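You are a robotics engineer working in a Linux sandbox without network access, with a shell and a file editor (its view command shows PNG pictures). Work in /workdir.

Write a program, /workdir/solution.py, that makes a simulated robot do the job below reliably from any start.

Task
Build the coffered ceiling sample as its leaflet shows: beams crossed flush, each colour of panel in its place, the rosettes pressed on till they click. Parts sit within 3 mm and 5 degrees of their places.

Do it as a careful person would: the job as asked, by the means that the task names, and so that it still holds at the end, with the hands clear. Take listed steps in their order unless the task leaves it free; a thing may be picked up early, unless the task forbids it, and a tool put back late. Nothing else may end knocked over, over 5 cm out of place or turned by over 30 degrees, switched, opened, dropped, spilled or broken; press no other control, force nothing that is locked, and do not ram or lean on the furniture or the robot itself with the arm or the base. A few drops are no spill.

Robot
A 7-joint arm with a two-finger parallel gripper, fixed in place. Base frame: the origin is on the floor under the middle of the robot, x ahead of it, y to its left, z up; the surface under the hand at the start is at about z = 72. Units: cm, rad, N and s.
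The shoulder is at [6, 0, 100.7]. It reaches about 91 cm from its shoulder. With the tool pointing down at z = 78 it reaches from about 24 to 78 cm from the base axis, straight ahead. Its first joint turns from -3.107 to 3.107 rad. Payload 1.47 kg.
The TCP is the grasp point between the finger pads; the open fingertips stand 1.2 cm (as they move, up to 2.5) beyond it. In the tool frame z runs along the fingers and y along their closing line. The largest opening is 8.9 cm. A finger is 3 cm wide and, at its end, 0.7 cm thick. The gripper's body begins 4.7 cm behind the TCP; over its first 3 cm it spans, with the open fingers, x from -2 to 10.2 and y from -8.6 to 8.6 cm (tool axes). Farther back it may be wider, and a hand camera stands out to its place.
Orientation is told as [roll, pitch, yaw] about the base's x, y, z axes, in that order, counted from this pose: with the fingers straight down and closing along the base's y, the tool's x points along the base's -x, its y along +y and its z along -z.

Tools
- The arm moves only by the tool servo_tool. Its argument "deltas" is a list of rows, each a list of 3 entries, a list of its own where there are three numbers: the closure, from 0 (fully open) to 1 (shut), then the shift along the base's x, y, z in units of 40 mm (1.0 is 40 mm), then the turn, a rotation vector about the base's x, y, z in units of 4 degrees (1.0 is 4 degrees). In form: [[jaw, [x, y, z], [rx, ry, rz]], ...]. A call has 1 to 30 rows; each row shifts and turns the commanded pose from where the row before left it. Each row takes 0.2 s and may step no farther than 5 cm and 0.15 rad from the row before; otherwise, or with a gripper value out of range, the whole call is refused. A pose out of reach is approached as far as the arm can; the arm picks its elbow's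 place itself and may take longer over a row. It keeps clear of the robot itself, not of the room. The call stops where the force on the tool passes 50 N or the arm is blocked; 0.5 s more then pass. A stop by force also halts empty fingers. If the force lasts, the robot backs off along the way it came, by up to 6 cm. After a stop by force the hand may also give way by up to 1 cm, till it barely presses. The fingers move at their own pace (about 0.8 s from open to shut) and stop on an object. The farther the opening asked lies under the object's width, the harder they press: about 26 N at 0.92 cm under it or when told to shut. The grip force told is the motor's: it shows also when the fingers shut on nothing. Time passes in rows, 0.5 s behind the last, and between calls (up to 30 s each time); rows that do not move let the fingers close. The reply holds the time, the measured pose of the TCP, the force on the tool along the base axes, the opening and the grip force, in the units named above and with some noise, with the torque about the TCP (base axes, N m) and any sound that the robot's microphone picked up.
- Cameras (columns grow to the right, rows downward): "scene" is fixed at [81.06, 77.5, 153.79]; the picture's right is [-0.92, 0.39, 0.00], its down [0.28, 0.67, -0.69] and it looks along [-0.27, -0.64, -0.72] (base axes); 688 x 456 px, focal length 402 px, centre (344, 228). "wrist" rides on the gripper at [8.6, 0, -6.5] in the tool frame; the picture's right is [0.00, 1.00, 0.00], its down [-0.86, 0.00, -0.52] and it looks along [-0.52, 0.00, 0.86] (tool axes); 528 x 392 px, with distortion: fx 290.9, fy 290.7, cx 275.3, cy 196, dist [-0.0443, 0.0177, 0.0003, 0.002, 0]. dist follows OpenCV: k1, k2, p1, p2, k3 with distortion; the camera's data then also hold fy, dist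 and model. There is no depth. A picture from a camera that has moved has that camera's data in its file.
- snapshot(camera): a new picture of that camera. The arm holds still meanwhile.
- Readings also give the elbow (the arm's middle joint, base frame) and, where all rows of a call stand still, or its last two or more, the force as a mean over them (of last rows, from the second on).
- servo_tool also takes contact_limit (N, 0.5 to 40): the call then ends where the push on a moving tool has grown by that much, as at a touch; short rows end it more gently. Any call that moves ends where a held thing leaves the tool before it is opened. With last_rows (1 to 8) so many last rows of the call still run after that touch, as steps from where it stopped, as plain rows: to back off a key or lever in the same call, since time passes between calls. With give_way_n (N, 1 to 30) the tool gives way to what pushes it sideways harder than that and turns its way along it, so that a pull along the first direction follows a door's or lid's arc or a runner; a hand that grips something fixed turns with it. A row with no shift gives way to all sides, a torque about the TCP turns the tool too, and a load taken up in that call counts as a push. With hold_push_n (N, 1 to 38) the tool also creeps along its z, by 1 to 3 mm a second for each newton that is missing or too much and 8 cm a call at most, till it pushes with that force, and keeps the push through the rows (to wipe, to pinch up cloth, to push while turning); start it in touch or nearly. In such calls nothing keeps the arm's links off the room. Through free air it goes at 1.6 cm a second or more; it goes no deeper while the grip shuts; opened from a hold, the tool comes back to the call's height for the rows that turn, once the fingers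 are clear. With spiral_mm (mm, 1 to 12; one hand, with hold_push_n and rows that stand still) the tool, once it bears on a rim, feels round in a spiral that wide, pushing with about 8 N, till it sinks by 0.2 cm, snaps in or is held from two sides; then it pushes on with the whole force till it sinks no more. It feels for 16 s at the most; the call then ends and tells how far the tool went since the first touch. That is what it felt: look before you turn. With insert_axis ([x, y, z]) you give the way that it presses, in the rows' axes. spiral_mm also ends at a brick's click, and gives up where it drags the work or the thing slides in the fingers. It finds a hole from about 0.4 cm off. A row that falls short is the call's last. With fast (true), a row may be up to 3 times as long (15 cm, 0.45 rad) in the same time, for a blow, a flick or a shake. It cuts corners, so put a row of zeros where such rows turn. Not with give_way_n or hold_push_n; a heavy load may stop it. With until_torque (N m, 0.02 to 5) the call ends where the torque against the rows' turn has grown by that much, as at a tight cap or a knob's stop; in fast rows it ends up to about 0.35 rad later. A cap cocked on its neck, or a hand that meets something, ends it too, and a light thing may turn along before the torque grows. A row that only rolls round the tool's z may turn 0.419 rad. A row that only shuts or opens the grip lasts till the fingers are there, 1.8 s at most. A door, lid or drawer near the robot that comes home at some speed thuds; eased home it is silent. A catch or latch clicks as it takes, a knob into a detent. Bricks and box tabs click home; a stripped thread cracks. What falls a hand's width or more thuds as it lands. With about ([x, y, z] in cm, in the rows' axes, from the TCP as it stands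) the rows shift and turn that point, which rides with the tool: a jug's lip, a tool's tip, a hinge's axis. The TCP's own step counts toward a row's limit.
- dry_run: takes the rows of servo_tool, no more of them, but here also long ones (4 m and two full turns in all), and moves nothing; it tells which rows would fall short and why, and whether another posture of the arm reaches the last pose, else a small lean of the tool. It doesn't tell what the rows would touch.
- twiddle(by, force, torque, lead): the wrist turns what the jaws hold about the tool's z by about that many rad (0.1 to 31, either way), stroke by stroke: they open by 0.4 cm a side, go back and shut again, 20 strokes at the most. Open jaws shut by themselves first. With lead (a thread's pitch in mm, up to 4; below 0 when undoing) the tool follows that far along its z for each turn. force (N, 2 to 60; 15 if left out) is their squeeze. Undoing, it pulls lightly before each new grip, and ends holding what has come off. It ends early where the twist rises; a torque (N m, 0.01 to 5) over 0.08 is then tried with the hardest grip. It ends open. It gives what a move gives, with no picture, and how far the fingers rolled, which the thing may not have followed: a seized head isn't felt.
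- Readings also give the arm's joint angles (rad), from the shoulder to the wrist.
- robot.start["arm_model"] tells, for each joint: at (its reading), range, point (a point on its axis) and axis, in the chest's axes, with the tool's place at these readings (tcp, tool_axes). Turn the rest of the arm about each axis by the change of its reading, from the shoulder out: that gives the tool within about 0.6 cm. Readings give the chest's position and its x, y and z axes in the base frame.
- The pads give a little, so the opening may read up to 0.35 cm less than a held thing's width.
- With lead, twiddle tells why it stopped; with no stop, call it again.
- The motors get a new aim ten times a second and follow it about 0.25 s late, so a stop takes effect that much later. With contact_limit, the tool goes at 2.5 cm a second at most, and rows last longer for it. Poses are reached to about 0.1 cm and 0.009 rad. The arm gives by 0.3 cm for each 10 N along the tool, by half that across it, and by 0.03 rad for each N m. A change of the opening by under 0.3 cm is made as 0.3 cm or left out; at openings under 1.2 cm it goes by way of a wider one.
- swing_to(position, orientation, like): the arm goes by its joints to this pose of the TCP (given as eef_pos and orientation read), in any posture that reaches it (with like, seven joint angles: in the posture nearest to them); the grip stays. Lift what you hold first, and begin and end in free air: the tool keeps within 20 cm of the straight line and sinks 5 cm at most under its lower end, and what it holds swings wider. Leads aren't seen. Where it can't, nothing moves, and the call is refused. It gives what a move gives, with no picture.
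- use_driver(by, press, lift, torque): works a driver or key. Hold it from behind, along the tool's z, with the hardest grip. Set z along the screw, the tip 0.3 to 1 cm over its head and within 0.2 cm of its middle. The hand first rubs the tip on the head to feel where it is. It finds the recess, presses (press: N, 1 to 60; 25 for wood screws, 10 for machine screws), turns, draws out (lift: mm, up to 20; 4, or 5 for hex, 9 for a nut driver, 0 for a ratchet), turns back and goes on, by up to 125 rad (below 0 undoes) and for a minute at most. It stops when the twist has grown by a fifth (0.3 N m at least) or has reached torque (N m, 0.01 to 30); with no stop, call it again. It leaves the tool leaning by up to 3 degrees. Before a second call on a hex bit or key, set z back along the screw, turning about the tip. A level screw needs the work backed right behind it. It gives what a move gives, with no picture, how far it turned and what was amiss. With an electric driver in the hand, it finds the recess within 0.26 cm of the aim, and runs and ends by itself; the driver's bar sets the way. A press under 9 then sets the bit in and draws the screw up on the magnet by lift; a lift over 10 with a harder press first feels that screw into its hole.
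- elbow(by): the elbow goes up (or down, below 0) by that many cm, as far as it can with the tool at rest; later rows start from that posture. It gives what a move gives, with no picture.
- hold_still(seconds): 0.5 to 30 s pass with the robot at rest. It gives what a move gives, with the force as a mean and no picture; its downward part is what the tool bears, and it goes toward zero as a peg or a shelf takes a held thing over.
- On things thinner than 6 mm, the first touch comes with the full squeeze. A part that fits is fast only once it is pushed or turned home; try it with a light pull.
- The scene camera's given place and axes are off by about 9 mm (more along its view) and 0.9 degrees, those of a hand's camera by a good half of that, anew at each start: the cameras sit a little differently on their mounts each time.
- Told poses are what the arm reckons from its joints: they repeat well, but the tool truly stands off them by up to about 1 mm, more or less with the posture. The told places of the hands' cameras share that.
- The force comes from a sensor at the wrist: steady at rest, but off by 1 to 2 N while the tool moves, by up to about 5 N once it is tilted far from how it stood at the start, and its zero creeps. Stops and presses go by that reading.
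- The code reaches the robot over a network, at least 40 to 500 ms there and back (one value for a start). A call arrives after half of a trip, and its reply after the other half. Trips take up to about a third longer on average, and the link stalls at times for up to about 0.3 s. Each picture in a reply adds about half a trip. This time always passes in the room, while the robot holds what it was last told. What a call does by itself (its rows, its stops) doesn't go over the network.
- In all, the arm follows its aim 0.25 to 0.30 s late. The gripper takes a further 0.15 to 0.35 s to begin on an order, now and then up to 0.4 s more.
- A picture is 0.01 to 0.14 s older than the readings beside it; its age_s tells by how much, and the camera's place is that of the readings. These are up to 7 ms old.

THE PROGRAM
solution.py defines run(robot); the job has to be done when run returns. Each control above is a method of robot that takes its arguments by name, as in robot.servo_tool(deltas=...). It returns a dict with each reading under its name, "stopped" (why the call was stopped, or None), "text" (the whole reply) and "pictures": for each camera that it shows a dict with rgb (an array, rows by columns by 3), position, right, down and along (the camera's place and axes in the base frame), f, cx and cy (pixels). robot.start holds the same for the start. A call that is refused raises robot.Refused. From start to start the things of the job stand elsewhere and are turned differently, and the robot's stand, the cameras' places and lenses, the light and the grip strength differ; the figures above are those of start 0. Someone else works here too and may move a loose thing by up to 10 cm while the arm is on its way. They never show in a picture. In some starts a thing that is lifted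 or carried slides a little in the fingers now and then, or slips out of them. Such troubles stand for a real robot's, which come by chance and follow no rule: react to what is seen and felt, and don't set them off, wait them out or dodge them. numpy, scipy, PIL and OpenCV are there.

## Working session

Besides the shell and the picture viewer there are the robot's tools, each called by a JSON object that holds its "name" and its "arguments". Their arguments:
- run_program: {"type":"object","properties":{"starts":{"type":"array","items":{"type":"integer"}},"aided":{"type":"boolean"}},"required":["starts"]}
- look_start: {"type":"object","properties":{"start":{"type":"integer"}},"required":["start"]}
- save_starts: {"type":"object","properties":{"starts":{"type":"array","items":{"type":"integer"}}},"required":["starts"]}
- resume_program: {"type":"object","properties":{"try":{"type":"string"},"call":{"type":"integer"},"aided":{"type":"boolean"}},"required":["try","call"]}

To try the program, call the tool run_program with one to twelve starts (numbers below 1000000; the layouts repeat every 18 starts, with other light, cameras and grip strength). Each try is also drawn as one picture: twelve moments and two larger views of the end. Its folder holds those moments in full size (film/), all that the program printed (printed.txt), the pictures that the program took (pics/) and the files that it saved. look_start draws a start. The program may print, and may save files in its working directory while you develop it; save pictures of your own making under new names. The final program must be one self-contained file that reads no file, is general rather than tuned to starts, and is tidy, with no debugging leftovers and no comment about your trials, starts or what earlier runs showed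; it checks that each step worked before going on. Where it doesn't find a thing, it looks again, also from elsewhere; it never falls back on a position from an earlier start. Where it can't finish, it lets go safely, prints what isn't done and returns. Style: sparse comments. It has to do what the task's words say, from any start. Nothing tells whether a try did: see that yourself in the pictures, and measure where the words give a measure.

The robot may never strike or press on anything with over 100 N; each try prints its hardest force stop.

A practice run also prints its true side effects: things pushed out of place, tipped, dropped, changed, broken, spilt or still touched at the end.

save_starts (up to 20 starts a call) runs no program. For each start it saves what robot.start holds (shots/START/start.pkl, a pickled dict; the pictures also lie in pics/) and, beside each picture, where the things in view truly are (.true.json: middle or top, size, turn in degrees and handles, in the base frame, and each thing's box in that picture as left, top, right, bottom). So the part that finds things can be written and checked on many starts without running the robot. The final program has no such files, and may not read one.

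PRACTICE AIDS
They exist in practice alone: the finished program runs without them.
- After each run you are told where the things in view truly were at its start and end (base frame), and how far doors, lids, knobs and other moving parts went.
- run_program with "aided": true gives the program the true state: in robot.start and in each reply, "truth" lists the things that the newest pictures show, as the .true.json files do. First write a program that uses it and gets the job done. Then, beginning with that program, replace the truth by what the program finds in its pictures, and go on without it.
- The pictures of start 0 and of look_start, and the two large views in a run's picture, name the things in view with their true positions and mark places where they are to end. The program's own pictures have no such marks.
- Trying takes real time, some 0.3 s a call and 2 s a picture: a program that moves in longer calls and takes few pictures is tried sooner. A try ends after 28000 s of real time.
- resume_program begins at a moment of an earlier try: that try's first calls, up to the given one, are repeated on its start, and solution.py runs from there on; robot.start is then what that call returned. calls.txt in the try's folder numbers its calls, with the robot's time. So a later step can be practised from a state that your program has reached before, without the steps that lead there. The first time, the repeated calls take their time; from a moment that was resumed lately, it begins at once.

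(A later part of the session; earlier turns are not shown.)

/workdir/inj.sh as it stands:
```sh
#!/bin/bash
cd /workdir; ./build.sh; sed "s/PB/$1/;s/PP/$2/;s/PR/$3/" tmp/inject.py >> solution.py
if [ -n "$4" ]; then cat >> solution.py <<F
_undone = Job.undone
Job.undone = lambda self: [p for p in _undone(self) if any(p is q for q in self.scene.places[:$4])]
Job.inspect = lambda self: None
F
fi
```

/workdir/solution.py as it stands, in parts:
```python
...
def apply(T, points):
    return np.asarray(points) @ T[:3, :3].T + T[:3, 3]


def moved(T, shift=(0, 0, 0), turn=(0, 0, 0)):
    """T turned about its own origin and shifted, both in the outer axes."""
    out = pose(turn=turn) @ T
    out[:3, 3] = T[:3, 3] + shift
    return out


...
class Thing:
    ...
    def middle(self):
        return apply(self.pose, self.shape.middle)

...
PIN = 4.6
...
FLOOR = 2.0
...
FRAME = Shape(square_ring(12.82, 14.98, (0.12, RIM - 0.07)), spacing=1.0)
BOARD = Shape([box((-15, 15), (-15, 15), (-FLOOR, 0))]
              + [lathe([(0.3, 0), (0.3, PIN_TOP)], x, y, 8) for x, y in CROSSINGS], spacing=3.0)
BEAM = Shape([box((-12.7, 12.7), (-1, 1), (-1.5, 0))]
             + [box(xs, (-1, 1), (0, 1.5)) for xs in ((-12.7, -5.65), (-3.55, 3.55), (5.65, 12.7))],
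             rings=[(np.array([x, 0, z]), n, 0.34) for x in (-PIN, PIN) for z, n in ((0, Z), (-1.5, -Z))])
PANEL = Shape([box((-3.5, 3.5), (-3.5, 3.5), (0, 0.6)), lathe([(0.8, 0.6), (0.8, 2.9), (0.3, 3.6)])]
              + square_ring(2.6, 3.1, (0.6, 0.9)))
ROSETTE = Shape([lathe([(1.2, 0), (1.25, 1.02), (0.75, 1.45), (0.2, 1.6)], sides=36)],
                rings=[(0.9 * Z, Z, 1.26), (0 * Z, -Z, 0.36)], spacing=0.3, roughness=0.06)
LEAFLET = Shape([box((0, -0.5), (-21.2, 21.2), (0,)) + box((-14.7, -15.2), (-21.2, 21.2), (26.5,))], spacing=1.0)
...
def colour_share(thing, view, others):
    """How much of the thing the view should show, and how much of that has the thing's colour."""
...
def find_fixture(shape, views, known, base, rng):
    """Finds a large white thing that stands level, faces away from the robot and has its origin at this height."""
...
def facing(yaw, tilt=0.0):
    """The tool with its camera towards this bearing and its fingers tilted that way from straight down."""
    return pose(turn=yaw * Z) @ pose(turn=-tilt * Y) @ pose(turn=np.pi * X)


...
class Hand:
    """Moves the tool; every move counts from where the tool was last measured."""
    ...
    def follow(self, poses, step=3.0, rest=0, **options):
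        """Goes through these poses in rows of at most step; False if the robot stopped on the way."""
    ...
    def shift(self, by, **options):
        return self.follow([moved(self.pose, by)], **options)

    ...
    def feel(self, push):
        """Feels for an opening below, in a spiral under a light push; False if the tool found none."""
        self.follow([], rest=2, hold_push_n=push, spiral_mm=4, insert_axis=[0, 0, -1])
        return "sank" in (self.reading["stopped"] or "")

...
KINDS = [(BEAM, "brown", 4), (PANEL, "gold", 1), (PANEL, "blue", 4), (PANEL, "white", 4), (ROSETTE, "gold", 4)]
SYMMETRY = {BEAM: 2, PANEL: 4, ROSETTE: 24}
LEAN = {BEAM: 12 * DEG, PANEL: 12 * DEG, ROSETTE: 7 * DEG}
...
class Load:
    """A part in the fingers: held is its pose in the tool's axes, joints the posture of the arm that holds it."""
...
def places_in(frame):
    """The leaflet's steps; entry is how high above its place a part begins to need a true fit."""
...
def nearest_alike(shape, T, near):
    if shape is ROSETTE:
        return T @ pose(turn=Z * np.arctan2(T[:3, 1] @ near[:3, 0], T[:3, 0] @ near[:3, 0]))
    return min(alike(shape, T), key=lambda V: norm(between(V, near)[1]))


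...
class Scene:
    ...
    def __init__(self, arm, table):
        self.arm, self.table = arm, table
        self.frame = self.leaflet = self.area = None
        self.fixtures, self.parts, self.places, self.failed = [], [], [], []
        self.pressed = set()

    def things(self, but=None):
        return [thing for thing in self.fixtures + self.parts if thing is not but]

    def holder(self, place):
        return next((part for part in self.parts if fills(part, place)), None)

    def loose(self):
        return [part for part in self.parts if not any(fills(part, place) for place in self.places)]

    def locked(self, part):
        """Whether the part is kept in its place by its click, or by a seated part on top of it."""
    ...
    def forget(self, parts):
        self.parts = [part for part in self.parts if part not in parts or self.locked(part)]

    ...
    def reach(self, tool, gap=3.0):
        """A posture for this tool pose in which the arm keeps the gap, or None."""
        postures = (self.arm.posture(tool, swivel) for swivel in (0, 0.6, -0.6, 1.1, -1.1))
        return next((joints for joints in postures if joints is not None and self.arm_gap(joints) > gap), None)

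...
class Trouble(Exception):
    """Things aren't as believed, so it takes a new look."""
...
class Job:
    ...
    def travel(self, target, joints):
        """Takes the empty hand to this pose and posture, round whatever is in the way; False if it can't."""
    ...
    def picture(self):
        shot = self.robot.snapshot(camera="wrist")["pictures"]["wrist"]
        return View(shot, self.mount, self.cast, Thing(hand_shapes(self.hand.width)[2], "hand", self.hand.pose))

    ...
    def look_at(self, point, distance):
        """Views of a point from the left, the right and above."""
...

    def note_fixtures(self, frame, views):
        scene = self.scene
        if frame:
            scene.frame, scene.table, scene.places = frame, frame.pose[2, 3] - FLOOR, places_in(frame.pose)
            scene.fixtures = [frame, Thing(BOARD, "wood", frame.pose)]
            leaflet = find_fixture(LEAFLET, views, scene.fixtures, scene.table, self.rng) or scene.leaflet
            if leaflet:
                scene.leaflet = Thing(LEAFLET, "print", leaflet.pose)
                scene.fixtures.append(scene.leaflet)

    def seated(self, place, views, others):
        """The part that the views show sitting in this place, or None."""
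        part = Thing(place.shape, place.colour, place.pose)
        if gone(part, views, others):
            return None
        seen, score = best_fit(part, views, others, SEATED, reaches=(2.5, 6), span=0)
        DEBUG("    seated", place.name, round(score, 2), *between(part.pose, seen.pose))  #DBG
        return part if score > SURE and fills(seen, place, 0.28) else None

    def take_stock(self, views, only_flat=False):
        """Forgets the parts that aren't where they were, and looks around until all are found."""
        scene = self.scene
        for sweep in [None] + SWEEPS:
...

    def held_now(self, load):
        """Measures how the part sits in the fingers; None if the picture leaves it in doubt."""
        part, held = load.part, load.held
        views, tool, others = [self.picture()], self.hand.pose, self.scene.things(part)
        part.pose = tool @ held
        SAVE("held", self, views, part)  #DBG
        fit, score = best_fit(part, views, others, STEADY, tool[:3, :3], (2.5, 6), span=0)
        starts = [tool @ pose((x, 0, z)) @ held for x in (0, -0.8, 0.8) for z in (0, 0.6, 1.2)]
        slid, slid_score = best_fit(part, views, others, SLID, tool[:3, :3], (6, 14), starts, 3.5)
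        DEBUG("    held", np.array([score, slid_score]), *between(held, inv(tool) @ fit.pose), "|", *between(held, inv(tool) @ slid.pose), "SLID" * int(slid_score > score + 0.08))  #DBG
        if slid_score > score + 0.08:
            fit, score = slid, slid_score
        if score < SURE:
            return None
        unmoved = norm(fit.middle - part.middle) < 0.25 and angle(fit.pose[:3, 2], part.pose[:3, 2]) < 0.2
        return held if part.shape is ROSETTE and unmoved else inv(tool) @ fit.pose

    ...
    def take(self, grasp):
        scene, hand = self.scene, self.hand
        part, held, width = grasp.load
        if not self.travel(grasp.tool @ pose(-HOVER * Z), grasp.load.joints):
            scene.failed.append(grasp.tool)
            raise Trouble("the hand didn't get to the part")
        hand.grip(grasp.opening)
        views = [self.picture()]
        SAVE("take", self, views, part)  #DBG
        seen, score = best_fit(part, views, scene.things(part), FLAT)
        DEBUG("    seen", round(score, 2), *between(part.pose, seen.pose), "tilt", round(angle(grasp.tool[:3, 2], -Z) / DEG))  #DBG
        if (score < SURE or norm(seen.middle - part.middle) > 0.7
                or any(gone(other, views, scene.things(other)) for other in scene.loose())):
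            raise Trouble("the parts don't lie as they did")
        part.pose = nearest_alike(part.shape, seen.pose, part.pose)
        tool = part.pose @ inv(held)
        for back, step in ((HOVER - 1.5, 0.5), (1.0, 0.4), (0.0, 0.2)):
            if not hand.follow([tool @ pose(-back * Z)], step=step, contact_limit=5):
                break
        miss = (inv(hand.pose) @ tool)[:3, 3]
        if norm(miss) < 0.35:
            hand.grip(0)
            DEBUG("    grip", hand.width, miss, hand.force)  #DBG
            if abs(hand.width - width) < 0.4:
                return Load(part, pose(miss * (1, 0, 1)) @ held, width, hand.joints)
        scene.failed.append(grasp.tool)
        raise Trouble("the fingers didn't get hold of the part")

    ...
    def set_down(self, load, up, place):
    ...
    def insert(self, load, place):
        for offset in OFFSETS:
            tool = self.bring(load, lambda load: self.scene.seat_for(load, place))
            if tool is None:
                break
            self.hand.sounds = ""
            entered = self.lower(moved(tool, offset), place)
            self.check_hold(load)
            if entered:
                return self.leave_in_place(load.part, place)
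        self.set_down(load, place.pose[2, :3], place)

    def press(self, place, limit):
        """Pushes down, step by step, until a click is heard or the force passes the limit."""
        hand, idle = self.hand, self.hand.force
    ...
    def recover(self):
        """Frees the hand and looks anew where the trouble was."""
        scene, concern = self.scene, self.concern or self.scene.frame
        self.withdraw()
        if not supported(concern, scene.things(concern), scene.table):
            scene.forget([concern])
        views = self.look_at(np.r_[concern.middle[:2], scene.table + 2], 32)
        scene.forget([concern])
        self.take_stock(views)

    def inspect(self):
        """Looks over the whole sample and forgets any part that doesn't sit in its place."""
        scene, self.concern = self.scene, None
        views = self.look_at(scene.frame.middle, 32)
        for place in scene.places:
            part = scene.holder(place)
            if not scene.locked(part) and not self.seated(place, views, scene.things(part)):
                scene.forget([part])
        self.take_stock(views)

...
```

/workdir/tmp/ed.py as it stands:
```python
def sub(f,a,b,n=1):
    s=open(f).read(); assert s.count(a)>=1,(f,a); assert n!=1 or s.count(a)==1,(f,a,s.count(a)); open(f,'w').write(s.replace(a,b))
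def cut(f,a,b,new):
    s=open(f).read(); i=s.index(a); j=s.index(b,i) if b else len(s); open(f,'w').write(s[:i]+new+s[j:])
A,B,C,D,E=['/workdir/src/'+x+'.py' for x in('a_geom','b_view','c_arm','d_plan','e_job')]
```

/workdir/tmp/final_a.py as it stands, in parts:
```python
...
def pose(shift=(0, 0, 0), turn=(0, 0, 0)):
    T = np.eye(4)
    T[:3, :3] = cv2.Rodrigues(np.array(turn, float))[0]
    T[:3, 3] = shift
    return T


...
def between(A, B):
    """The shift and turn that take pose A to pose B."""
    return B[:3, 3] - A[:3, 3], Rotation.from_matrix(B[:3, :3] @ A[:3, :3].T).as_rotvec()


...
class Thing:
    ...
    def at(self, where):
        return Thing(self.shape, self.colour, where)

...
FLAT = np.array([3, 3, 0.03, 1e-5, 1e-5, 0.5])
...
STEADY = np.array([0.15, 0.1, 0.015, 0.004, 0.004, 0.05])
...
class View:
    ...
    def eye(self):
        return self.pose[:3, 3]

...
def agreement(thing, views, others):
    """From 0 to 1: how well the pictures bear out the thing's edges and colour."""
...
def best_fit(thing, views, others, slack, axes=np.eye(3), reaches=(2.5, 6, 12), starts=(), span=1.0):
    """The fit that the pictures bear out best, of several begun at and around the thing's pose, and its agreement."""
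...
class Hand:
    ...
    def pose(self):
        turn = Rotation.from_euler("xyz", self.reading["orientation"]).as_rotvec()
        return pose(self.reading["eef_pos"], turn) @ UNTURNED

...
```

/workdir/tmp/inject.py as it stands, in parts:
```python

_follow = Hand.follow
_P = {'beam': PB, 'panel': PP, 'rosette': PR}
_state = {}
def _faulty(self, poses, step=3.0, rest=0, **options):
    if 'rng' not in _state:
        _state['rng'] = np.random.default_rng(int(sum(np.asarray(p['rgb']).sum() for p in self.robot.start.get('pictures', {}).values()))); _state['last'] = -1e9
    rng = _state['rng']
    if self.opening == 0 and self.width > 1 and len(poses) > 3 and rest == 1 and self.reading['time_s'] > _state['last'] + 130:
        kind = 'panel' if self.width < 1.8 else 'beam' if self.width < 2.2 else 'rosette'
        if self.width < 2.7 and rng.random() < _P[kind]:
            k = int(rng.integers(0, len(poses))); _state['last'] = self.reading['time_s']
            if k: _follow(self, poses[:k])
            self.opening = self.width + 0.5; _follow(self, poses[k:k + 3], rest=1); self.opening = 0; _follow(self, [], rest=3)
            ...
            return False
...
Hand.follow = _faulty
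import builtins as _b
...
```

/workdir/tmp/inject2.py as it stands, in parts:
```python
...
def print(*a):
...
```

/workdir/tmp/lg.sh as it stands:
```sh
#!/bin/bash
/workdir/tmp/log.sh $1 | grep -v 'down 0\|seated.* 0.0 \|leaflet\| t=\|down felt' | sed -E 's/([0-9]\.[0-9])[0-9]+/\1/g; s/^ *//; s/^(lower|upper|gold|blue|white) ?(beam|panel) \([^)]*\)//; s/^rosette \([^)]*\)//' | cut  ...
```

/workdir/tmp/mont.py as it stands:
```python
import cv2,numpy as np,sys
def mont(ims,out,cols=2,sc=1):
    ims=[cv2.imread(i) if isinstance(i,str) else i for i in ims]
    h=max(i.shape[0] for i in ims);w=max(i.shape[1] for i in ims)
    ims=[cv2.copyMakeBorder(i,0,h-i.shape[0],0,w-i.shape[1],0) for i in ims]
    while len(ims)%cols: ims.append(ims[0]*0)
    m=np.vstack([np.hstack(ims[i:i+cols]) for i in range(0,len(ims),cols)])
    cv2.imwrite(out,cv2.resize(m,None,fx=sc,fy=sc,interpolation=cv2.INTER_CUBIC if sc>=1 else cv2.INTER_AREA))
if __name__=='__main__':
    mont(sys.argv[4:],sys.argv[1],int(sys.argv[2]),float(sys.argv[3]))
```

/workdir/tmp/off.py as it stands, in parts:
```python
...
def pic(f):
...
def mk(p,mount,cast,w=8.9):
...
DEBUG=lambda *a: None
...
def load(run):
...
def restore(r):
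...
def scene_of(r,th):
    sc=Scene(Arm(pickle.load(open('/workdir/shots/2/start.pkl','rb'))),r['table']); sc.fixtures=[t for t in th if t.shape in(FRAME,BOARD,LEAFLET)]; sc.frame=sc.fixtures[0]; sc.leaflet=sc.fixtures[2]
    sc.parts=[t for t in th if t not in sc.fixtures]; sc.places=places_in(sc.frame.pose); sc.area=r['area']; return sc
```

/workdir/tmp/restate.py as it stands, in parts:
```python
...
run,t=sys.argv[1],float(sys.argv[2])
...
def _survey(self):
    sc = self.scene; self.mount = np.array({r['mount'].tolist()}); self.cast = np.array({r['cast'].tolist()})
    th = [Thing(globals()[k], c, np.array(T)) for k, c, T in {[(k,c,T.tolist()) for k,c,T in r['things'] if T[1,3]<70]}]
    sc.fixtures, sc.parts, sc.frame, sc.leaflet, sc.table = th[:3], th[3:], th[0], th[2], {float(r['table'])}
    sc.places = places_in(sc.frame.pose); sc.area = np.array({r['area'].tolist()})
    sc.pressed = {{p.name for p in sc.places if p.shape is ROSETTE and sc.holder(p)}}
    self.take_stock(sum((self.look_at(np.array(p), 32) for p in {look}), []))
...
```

View /workdir/tmp/ph2.png

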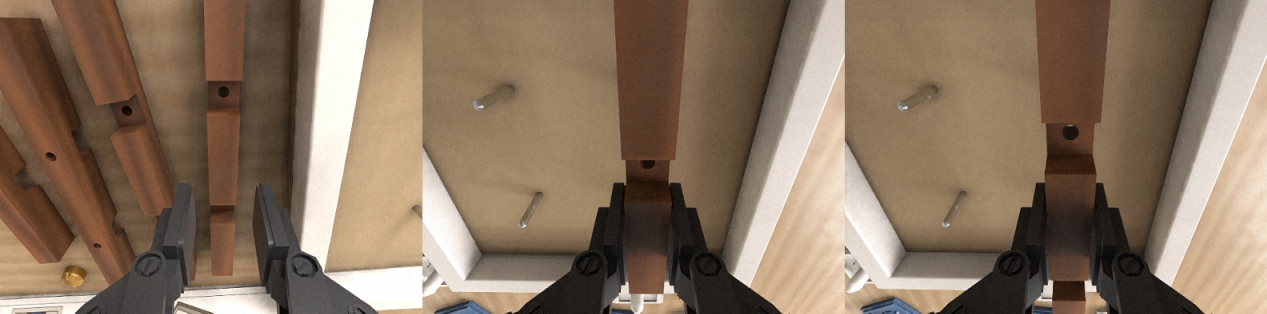

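```bash
cd /workdir/tmp && cat > t33.py <<'EOF'
from off import *
r=[r for r in load('036_start110') if r['tag']=='held'][0]
vs,p,th=restore(r)
def scan(p,vs,th):
    xs=np.arange(-12,12,0.1); a=np.array([agreement(p.at(p.pose@pose(x*X)),vs,th) for x in xs]); out=[]
    for _ in range(3):
        k=a.argmax(); out.append((round(float(xs[k]),1),round(float(a[k]),2))); a[np.abs(xs-xs[k])<1]=0
    return out
bad=[mk(pic('../runs/035_start110/pics/051_wrist.png'),r['mount'],r['cast'],2.0)]
f,s=best_fit(p,bad,th,STEADY,vs[0].hand.pose[:3,:3],(2.5,6),span=0); t=time.time(); print('bad',round(s,2),scan(f,bad,th),time.time()-t)
for run in ('036_start110','026_start0','026_start4','026_start16','026_start17','030_start22','030_start34','030_start35'):
    for r in [r for r in load(run) if r['tag']=='held' and r['things'][r['part']][0]=='BEAM'][:4]:
        vs,p,th=restore(r); f,s=best_fit(p,vs,th,STEADY,vs[0].hand.pose[:3,:3],(2.5,6),span=0); print(run,round(p.pose[2,2]),scan(f,vs,th))
for run in ('026_start0','026_start4','026_start16','026_start17','033_start4','034_start4'):
    r=[r for r in load(run) if r['tag']=='stock'][-1]; vs,_,th=restore(r); t=time.time()
    f,s=best_fit(th[0],vs,th[1:],FLAT); print(run,round(s,2),th[0].pose[:3,3],*between(np.eye(4),f.pose),round(time.time()-t,1))
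EOF
timeout 550 python3 t33.py
```

```text
bad 0.55 [(8.7, 0.72), (-0.6, 0.65), (6.6, 0.59)] 1.7572200298309326
036_start110 1 [(-0.0, 0.89), (9.2, 0.85), (-9.2, 0.77)]
036_start110 1 [(-0.0, 0.91), (-9.2, 0.9), (9.2, 0.81)]
026_start0 1 [(-9.2, 0.86), (-0.0, 0.83), (9.2, 0.71)]
026_start0 1 [(-0.0, 0.86), (-9.2, 0.85), (9.2, 0.7)]
026_start0 -1 [(9.2, 0.61), (-0.0, 0.58), (-8.8, 0.48)]
026_start0 -1 [(-0.0, 0.9), (9.2, 0.73), (-9.2, 0.59)]
026_start4 1 [(-0.0, 0.91), (9.2, 0.88), (-9.2, 0.81)]
026_start4 1 [(-0.0, 0.93), (-9.2, 0.9), (9.2, 0.76)]
026_start4 -1 [(-0.0, 0.9), (-9.2, 0.69), (9.2, 0.58)]
026_start4 -1 [(-0.0, 0.89), (9.2, 0.71), (-9.2, 0.56)]
026_start16 1 [(-0.0, 0.93), (-9.2, 0.9), (9.2, 0.78)]
026_start16 1 [(-0.0, 0.93), (9.2, 0.92), (-9.2, 0.75)]
026_start16 -1 [(-0.0, 0.83), (9.2, 0.72), (-3.5, 0.53)]
026_start16 -1 [(-0.0, 0.85), (9.2, 0.75), (5.8, 0.51)]
026_start17 1 [(-0.0, 0.89), (-9.2, 0.87), (9.2, 0.77)]
026_start17 1 [(-9.2, 0.9), (-0.0, 0.89), (9.2, 0.73)]
026_start17 -1 [(-0.0, 0.86), (-9.2, 0.8), (8.0, 0.57)]
026_start17 -1 [(-0.0, 0.89), (-9.2, 0.72), (9.2, 0.61)]
030_start22 1 [(-0.0, 0.91), (9.2, 0.9), (-9.2, 0.73)]
030_start22 1 [(9.4, 0.57), (0.2, 0.55), (-9.1, 0.52)]
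030_start22 1 [(-0.0, 0.92), (9.2, 0.91), (-9.2, 0.73)]
030_start22 -1 [(-0.0, 0.61), (9.2, 0.46), (-9.2, 0.46)]
030_start34 1 [(-0.0, 0.88), (9.2, 0.83), (-9.2, 0.79)]
030_start34 1 [(-0.0, 0.82), (-9.2, 0.79), (9.1, 0.62)]
030_start34 -1 [(-0.0, 0.88), (9.2, 0.75), (-9.2, 0.66)]
030_start34 -1 [(-0.0, 0.91), (9.2, 0.79), (-9.2, 0.68)]
030_start35 1 [(-0.0, 0.85), (-9.2, 0.83), (9.2, 0.8)]
030_start35 1 [(-9.2, 0.89), (-0.0, 0.88), (9.2, 0.76)]
030_start35 -1 [(-0.0, 0.88), (-9.2, 0.72), (9.2, 0.58)]
030_start35 -1 [(-0.0, 0.92), (9.2, 0.75), (-9.2, 0.59)]
026_start0 0.89 [57.956  5.041 74.016] [57.974  5.029 73.996] [ 0. -0.  0.] 0.4
026_start4 0.9 [58.075  5.059 74.037] [58.1    5.057 74.015] [ 0.    -0.     0.001] 0.4
026_start16 0.9 [58.046  5.094 74.043] [58.055  5.088 74.028] [-0.     0.     0.002] 0.5
026_start17 0.92 [58.061  5.086 74.013] [57.972  5.071 74.01 ] [0.    0.    0.001] 0.4
033_start4 0.9 [58.074  5.031 73.996] [58.096  5.036 73.967] [ 0.    -0.     0.001] 0.5
034_start4 0.9 [58.074  5.031 73.996] [58.107  5.028 73.976] [ 0. -0.  0.] 0.4
```

```bash
cd /workdir/tmp && cat > e40.py <<'EOF'
from ed import *
sub(D,"SYMMETRY = {BEAM: 2, PANEL: 4, ROSETTE: 24}","SYMMETRY = {FRAME: 4, BEAM: 2, PANEL: 4, ROSETTE: 24}")
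sub(D,'''    def things(self, but=None):
        return [thing for thing in self.fixtures + self.parts if thing is not but]
''','''    def things(self, but=None):
        return [thing for thing in (self.frame, self.board, self.leaflet, *self.parts) if thing and thing is not but]

    def put_frame(self, frame):
        """Notes where the frame stands; the parts seated in it go along."""
        for part in set(self.parts) - set(self.loose()):
            part.pose = frame.pose @ inv(self.frame.pose) @ part.pose
        self.frame, self.board = frame, Thing(BOARD, "wood", frame.pose)
        self.table, self.places = frame.pose[2, 3] - FLOOR, places_in(frame.pose)
''')
sub(D,'''        self.frame = self.leaflet = self.area = None
        self.fixtures, self.parts, self.places, self.failed = [], [], [], []
        self.pressed = set()
''','''        self.frame = self.board = self.leaflet = self.area = None
        self.parts, self.places, self.failed, self.pressed = [], [], [], set()
''')
cut(E,"    def note_fixtures(self, frame, views):","    def seated(self",'''    def note_fixtures(self, frame, views):
        scene = self.scene
        if frame:
            scene.put_frame(frame)
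            leaflet = find_fixture(LEAFLET, views, [frame, scene.board], scene.table, self.rng)
            if leaflet:
                scene.leaflet = Thing(LEAFLET, "print", leaflet.pose)

    def follow_frame(self, views):
        """Measures the frame anew if the views show enough of it, since it stands loose on the table."""
        scene, old = self.scene, self.scene.frame
        if sum(colour_share(old, view, [])[0] for view in views) < 1.4:
            return
        frame, score = best_fit(old, views, scene.things(old), FLAT * (1, 1, 0.01, 1, 1, 1))
        DEBUG("      ! frame", score, *between(old.pose, frame.pose))  #DBG
        if score < 0.6:
            frame = find_fixture(FRAME, views, list(filter(None, [scene.leaflet])), old.pose[2, 3], self.rng) or old
        where = nearest_alike(FRAME, frame.pose, old.pose)
        if norm(apply(where, FRAME.corners) - apply(old.pose, FRAME.corners), axis=1).max() > 0.12:
            scene.put_frame(old.at(where))

''')
sub(E,'''        views = self.look_at(np.r_[concern.middle[:2], scene.table + 2], 32)
        scene.forget([concern])
''','''        views = self.look_at(np.r_[concern.middle[:2], scene.table + 2], 32)
        scene.forget([concern])
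        self.follow_frame(views)
''')
sub(E,'''        views = self.look_at(scene.frame.middle, 32)
''','''        views = self.look_at(scene.frame.middle, 32)
        self.follow_frame(views)
''')
sub(E,'''        self.set_down(load, place.pose[2, :3], place)
''','''        self.set_down(load, place.pose[2, :3], place)
        self.concern = None
        raise Trouble("the part couldn't be put in as it was held")
''')
sub(E,'''            if abs(hand.width - width) < 0.4:
                return Load(part, pose(miss * (1, 0, 1)) @ held, width, hand.joints)
''','''            load = Load(part, pose(miss * (1, 0, 1)) @ held, width, hand.joints)
            if abs(hand.width - width) < 0.4 and not self.moved_lengthwise(load):
                return load
''')
sub(E,'''    def held_now(self, load):''','''    def moved_lengthwise(self, load):
        """Whether a beam that was just gripped had been moved along its length, which the fingers can't feel."""
        if load.part.shape is not BEAM:
            return False
        tool, others = self.hand.pose, self.scene.things(load.part)
        meant = load.part.at(tool @ load.held)
        seen, _ = best_fit(meant, [self.picture()], others, STEADY, tool[:3, :3], (2.5, 6), span=PIN)
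        DEBUG("      ! lengthwise", round(_, 2), seen.middle - meant.middle)  #DBG
        return norm(seen.middle - meant.middle) > 0.5

    def held_now(self, load):''')
sub('off.py',"sc.fixtures=[t for t in th if t.shape in(FRAME,BOARD,LEAFLET)]; sc.frame=sc.fixtures[0];","sc.fixtures=[t for t in th if t.shape in(FRAME,BOARD,LEAFLET)]; sc.frame=sc.fixtures[0]; sc.board=sc.fixtures[1];")
sub('restate.py',"sc.fixtures, sc.parts, sc.frame, sc.leaflet, sc.table = th[:3],","sc.board, sc.parts, sc.frame, sc.leaflet, sc.table = th[1],")
EOF
python3 e40.py; cd ..; grep -n 'fixtures' src/*.py | grep -v note_fixtures; ./inj.sh 0 0 0 7; cat >> solution.py <<'EOF'
_adv = Job.advance
_once = set()
def _meddle(self, place):
    sc, hand = self.scene, self.hand
    k = [p.name for p in sc.places].index(place.name)
    if k in (2, 5) and k not in _once:
        _once.add(k); hand.grip(0)
        T = moved(facing(0), apply(sc.frame.pose, (-18.2, -6, 3.5)))
        self.travel(moved(T, 6 * Z), sc.reach(T)); hand.follow([T], 0.5); hand.shift((2.3 if k == 2 else 5) * X, step=0.3); hand.shift(-X); hand.shift(8 * Z)
        DEBUG('      ! INJECT pushed frame')
    return _adv(self, place)
Job.advance = _meddle
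_take = Job.take
def _offtake(self, grasp):
    if 'take' not in _once:
        _once.add('take'); old = Hand.grip
        def grip(h, opening):
            if opening == 0:
                Hand.grip = old; h.follow([h.pose @ pose(7.7 * X)], 0.5)
            old(h, opening)
        Hand.grip = grip
    return _take(self, grasp)
Job.take = _offtake
EOF
```

```text
1690 solution.py
```

{"name": "run_program", "arguments": {"starts": [18,26], "aided": true}}

```text
start 18: the program ran to its end; ended at 627 s after 307 calls; force stops 0; side effects: none; picture: runs/037_start18/film.png
truly, at the start (base frame, cm): 
truly, at the end (base frame, cm): ceiling beam middle [64.9, 5.5, 75.5], turned -88.0 degrees; ceiling beam middle [55.7, 5.2, 75.5], turned -88.0 degrees; ceiling beam middle [60.5, 0.8, 75.5], turned -178.0 degrees; ceiling beam middle [60.2, 9.9, 75.5], turned -178.0 degrees; coffer panel middle [60.3, 5.4, 75.8], turned 92.0 degrees; coffer panel middle [69.5, -25.6, 73.8], turned 80.0 degrees; coffer panel middle [73.4, -35.4, 73.8], turned 94.0 degrees; coffer panel middle [61.0, -15.8, 73.8], turned 98.0 degrees; coffer panel middle [60.0, 14.6, 75.8], turned 92.0 degrees; coffer panel middle [57.6, -40.5, 73.8], turned 88.0 degrees; coffer panel middle [36.7, -9.8, 73.8], turned 117.0 degrees; coffer panel middle [69.5, 5.7, 75.8], turned 92.0 degrees; rosette middle [69.3, 51.3, 72.8], turned 56.0 degrees; rosette middle [64.0, 47.0, 72.8], turned 61.0 degrees; rosette middle [59.0, 47.5, 72.8], turned 62.0 degrees; rosette middle [47.7, 48.0, 72.8], turned 115.0 degrees
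The ceiling sample is built.

start 26: the program ran to its end; ended at 650 s after 318 calls; force stops 0; side effects: none; picture: runs/037_start26/film.png
truly, at the start (base frame, cm): 
truly, at the end (base frame, cm): ceiling beam middle [64.8, 5.5, 75.5], turned -88.0 degrees; ceiling beam middle [55.6, 5.2, 75.5], turned -88.0 degrees; ceiling beam middle [60.3, 0.8, 75.5], turned -178.0 degrees; ceiling beam middle [60.0, 10.0, 75.5], turned -178.0 degrees; coffer panel middle [60.1, 5.4, 75.8], turned 92.0 degrees; coffer panel middle [72.9, -27.1, 73.8], turned 100.0 degrees; coffer panel middle [72.1, -38.8, 73.8], turned 77.0 degrees; coffer panel middle [61.4, -15.3, 73.8], turned 93.0 degrees; coffer panel middle [59.7, 14.6, 75.8], turned 92.0 degrees; coffer panel middle [60.1, -40.8, 73.8], turned 102.0 degrees; coffer panel middle [37.6, -11.3, 73.8], turned 86.0 degrees; coffer panel middle [69.4, 5.8, 75.8], turned 92.0 degrees; coffer panel middle [43.8, -38.5, 73.8], turned 122.0 degrees; rosette middle [70.0, 50.0, 72.8], turned 63.0 degrees; rosette middle [62.5, 51.4, 72.8], turned 79.0 degrees; rosette middle [45.9, 41.3, 72.8], turned 55.0 degrees
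The ceiling sample is built.
```

```bash
cd /workdir && for s in 18 26; do tmp/lg.sh 037_start$s 36; done
```

```text
== 037_start18
! lengthwise 0.5 [ 1.4 -0.0 -0.0]
: the fingers didn't get hold of the part
! frame 0.8 [-0.0 -0.0 -0. ] [-0. 0. -0.]
seed brown [66.1 25.7 74.6] 6727 0.8 0.8 [55.1 24.5 73.4] [0.0 0.0 1. ]
 from [55.1 24.5 73.4] [-0. -0. 1.] up None 107.9
! lengthwise 0.8 [ 0.0 -0.0 0.0]
! INJECT pushed frame
! lengthwise 0.8 [ 0.0 -0.0 -0.0]
! INJECT pushed frame
: the part couldn't be put in as it was held
! frame 0.7 [ 2.3 0.3 -0. ] [0. 0. 0.0]
 from [55.9 27.9 73.8] [-0. -0. 1.] up None 551.7
The ceiling sample is built.
== 037_start26
! lengthwise 0.4 [ 1.5 0.1 -0.0]
: the fingers didn't get hold of the part
! frame 0.8 [ 0.0 0.0 -0. ] [-0. 0. -0.]
seed brown [66.2 26.5 75.1] 6635 0.8 0.8 [59.3 25.4 73.4 ] [-0.0 -0.0 1. ]
 from [59.3 25.4 73.4 ] [0. 0. 1.] up None 108.6
! lengthwise 0.8 [-0.0 -0.0 0.0]
! lengthwise 0.8 [-0.0 -0.0 -0.0]
! INJECT pushed frame
! lengthwise 0.8 [ 0.0 -0.0 0.0]
! INJECT pushed frame
: the part couldn't be put in as it was held
! frame 0.8 [2.1 0.3 0. ] [-0. 0. 0.0]
 from [55.9 28.0 73.8] [0. 0. 1.] up None 567.2
The ceiling sample is built.
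```

```bash
cd /workdir && cat build.sh && ./build.sh final && wc -l solution.py && awk 'length>120' solution.py | head; grep -c 'DEBUG\|SAVE\|EXTRA' solution.py; python3 -m pyflakes solution.py 2>&1 | head; cp solution.py tmp/final_b.py
```

```text
#!/bin/bash
cd /workdir
if [ "$1" = final ]; then cat src/*.py | grep -v '#DBG' > solution.py; else cat src/*.py tmp/dbg.py > solution.py; fi
python3 -c "import ast;ast.parse(open('solution.py').read())"; wc -l solution.py
1641 solution.py
1641 solution.py
0
python3.13: No module named pyflakes
```

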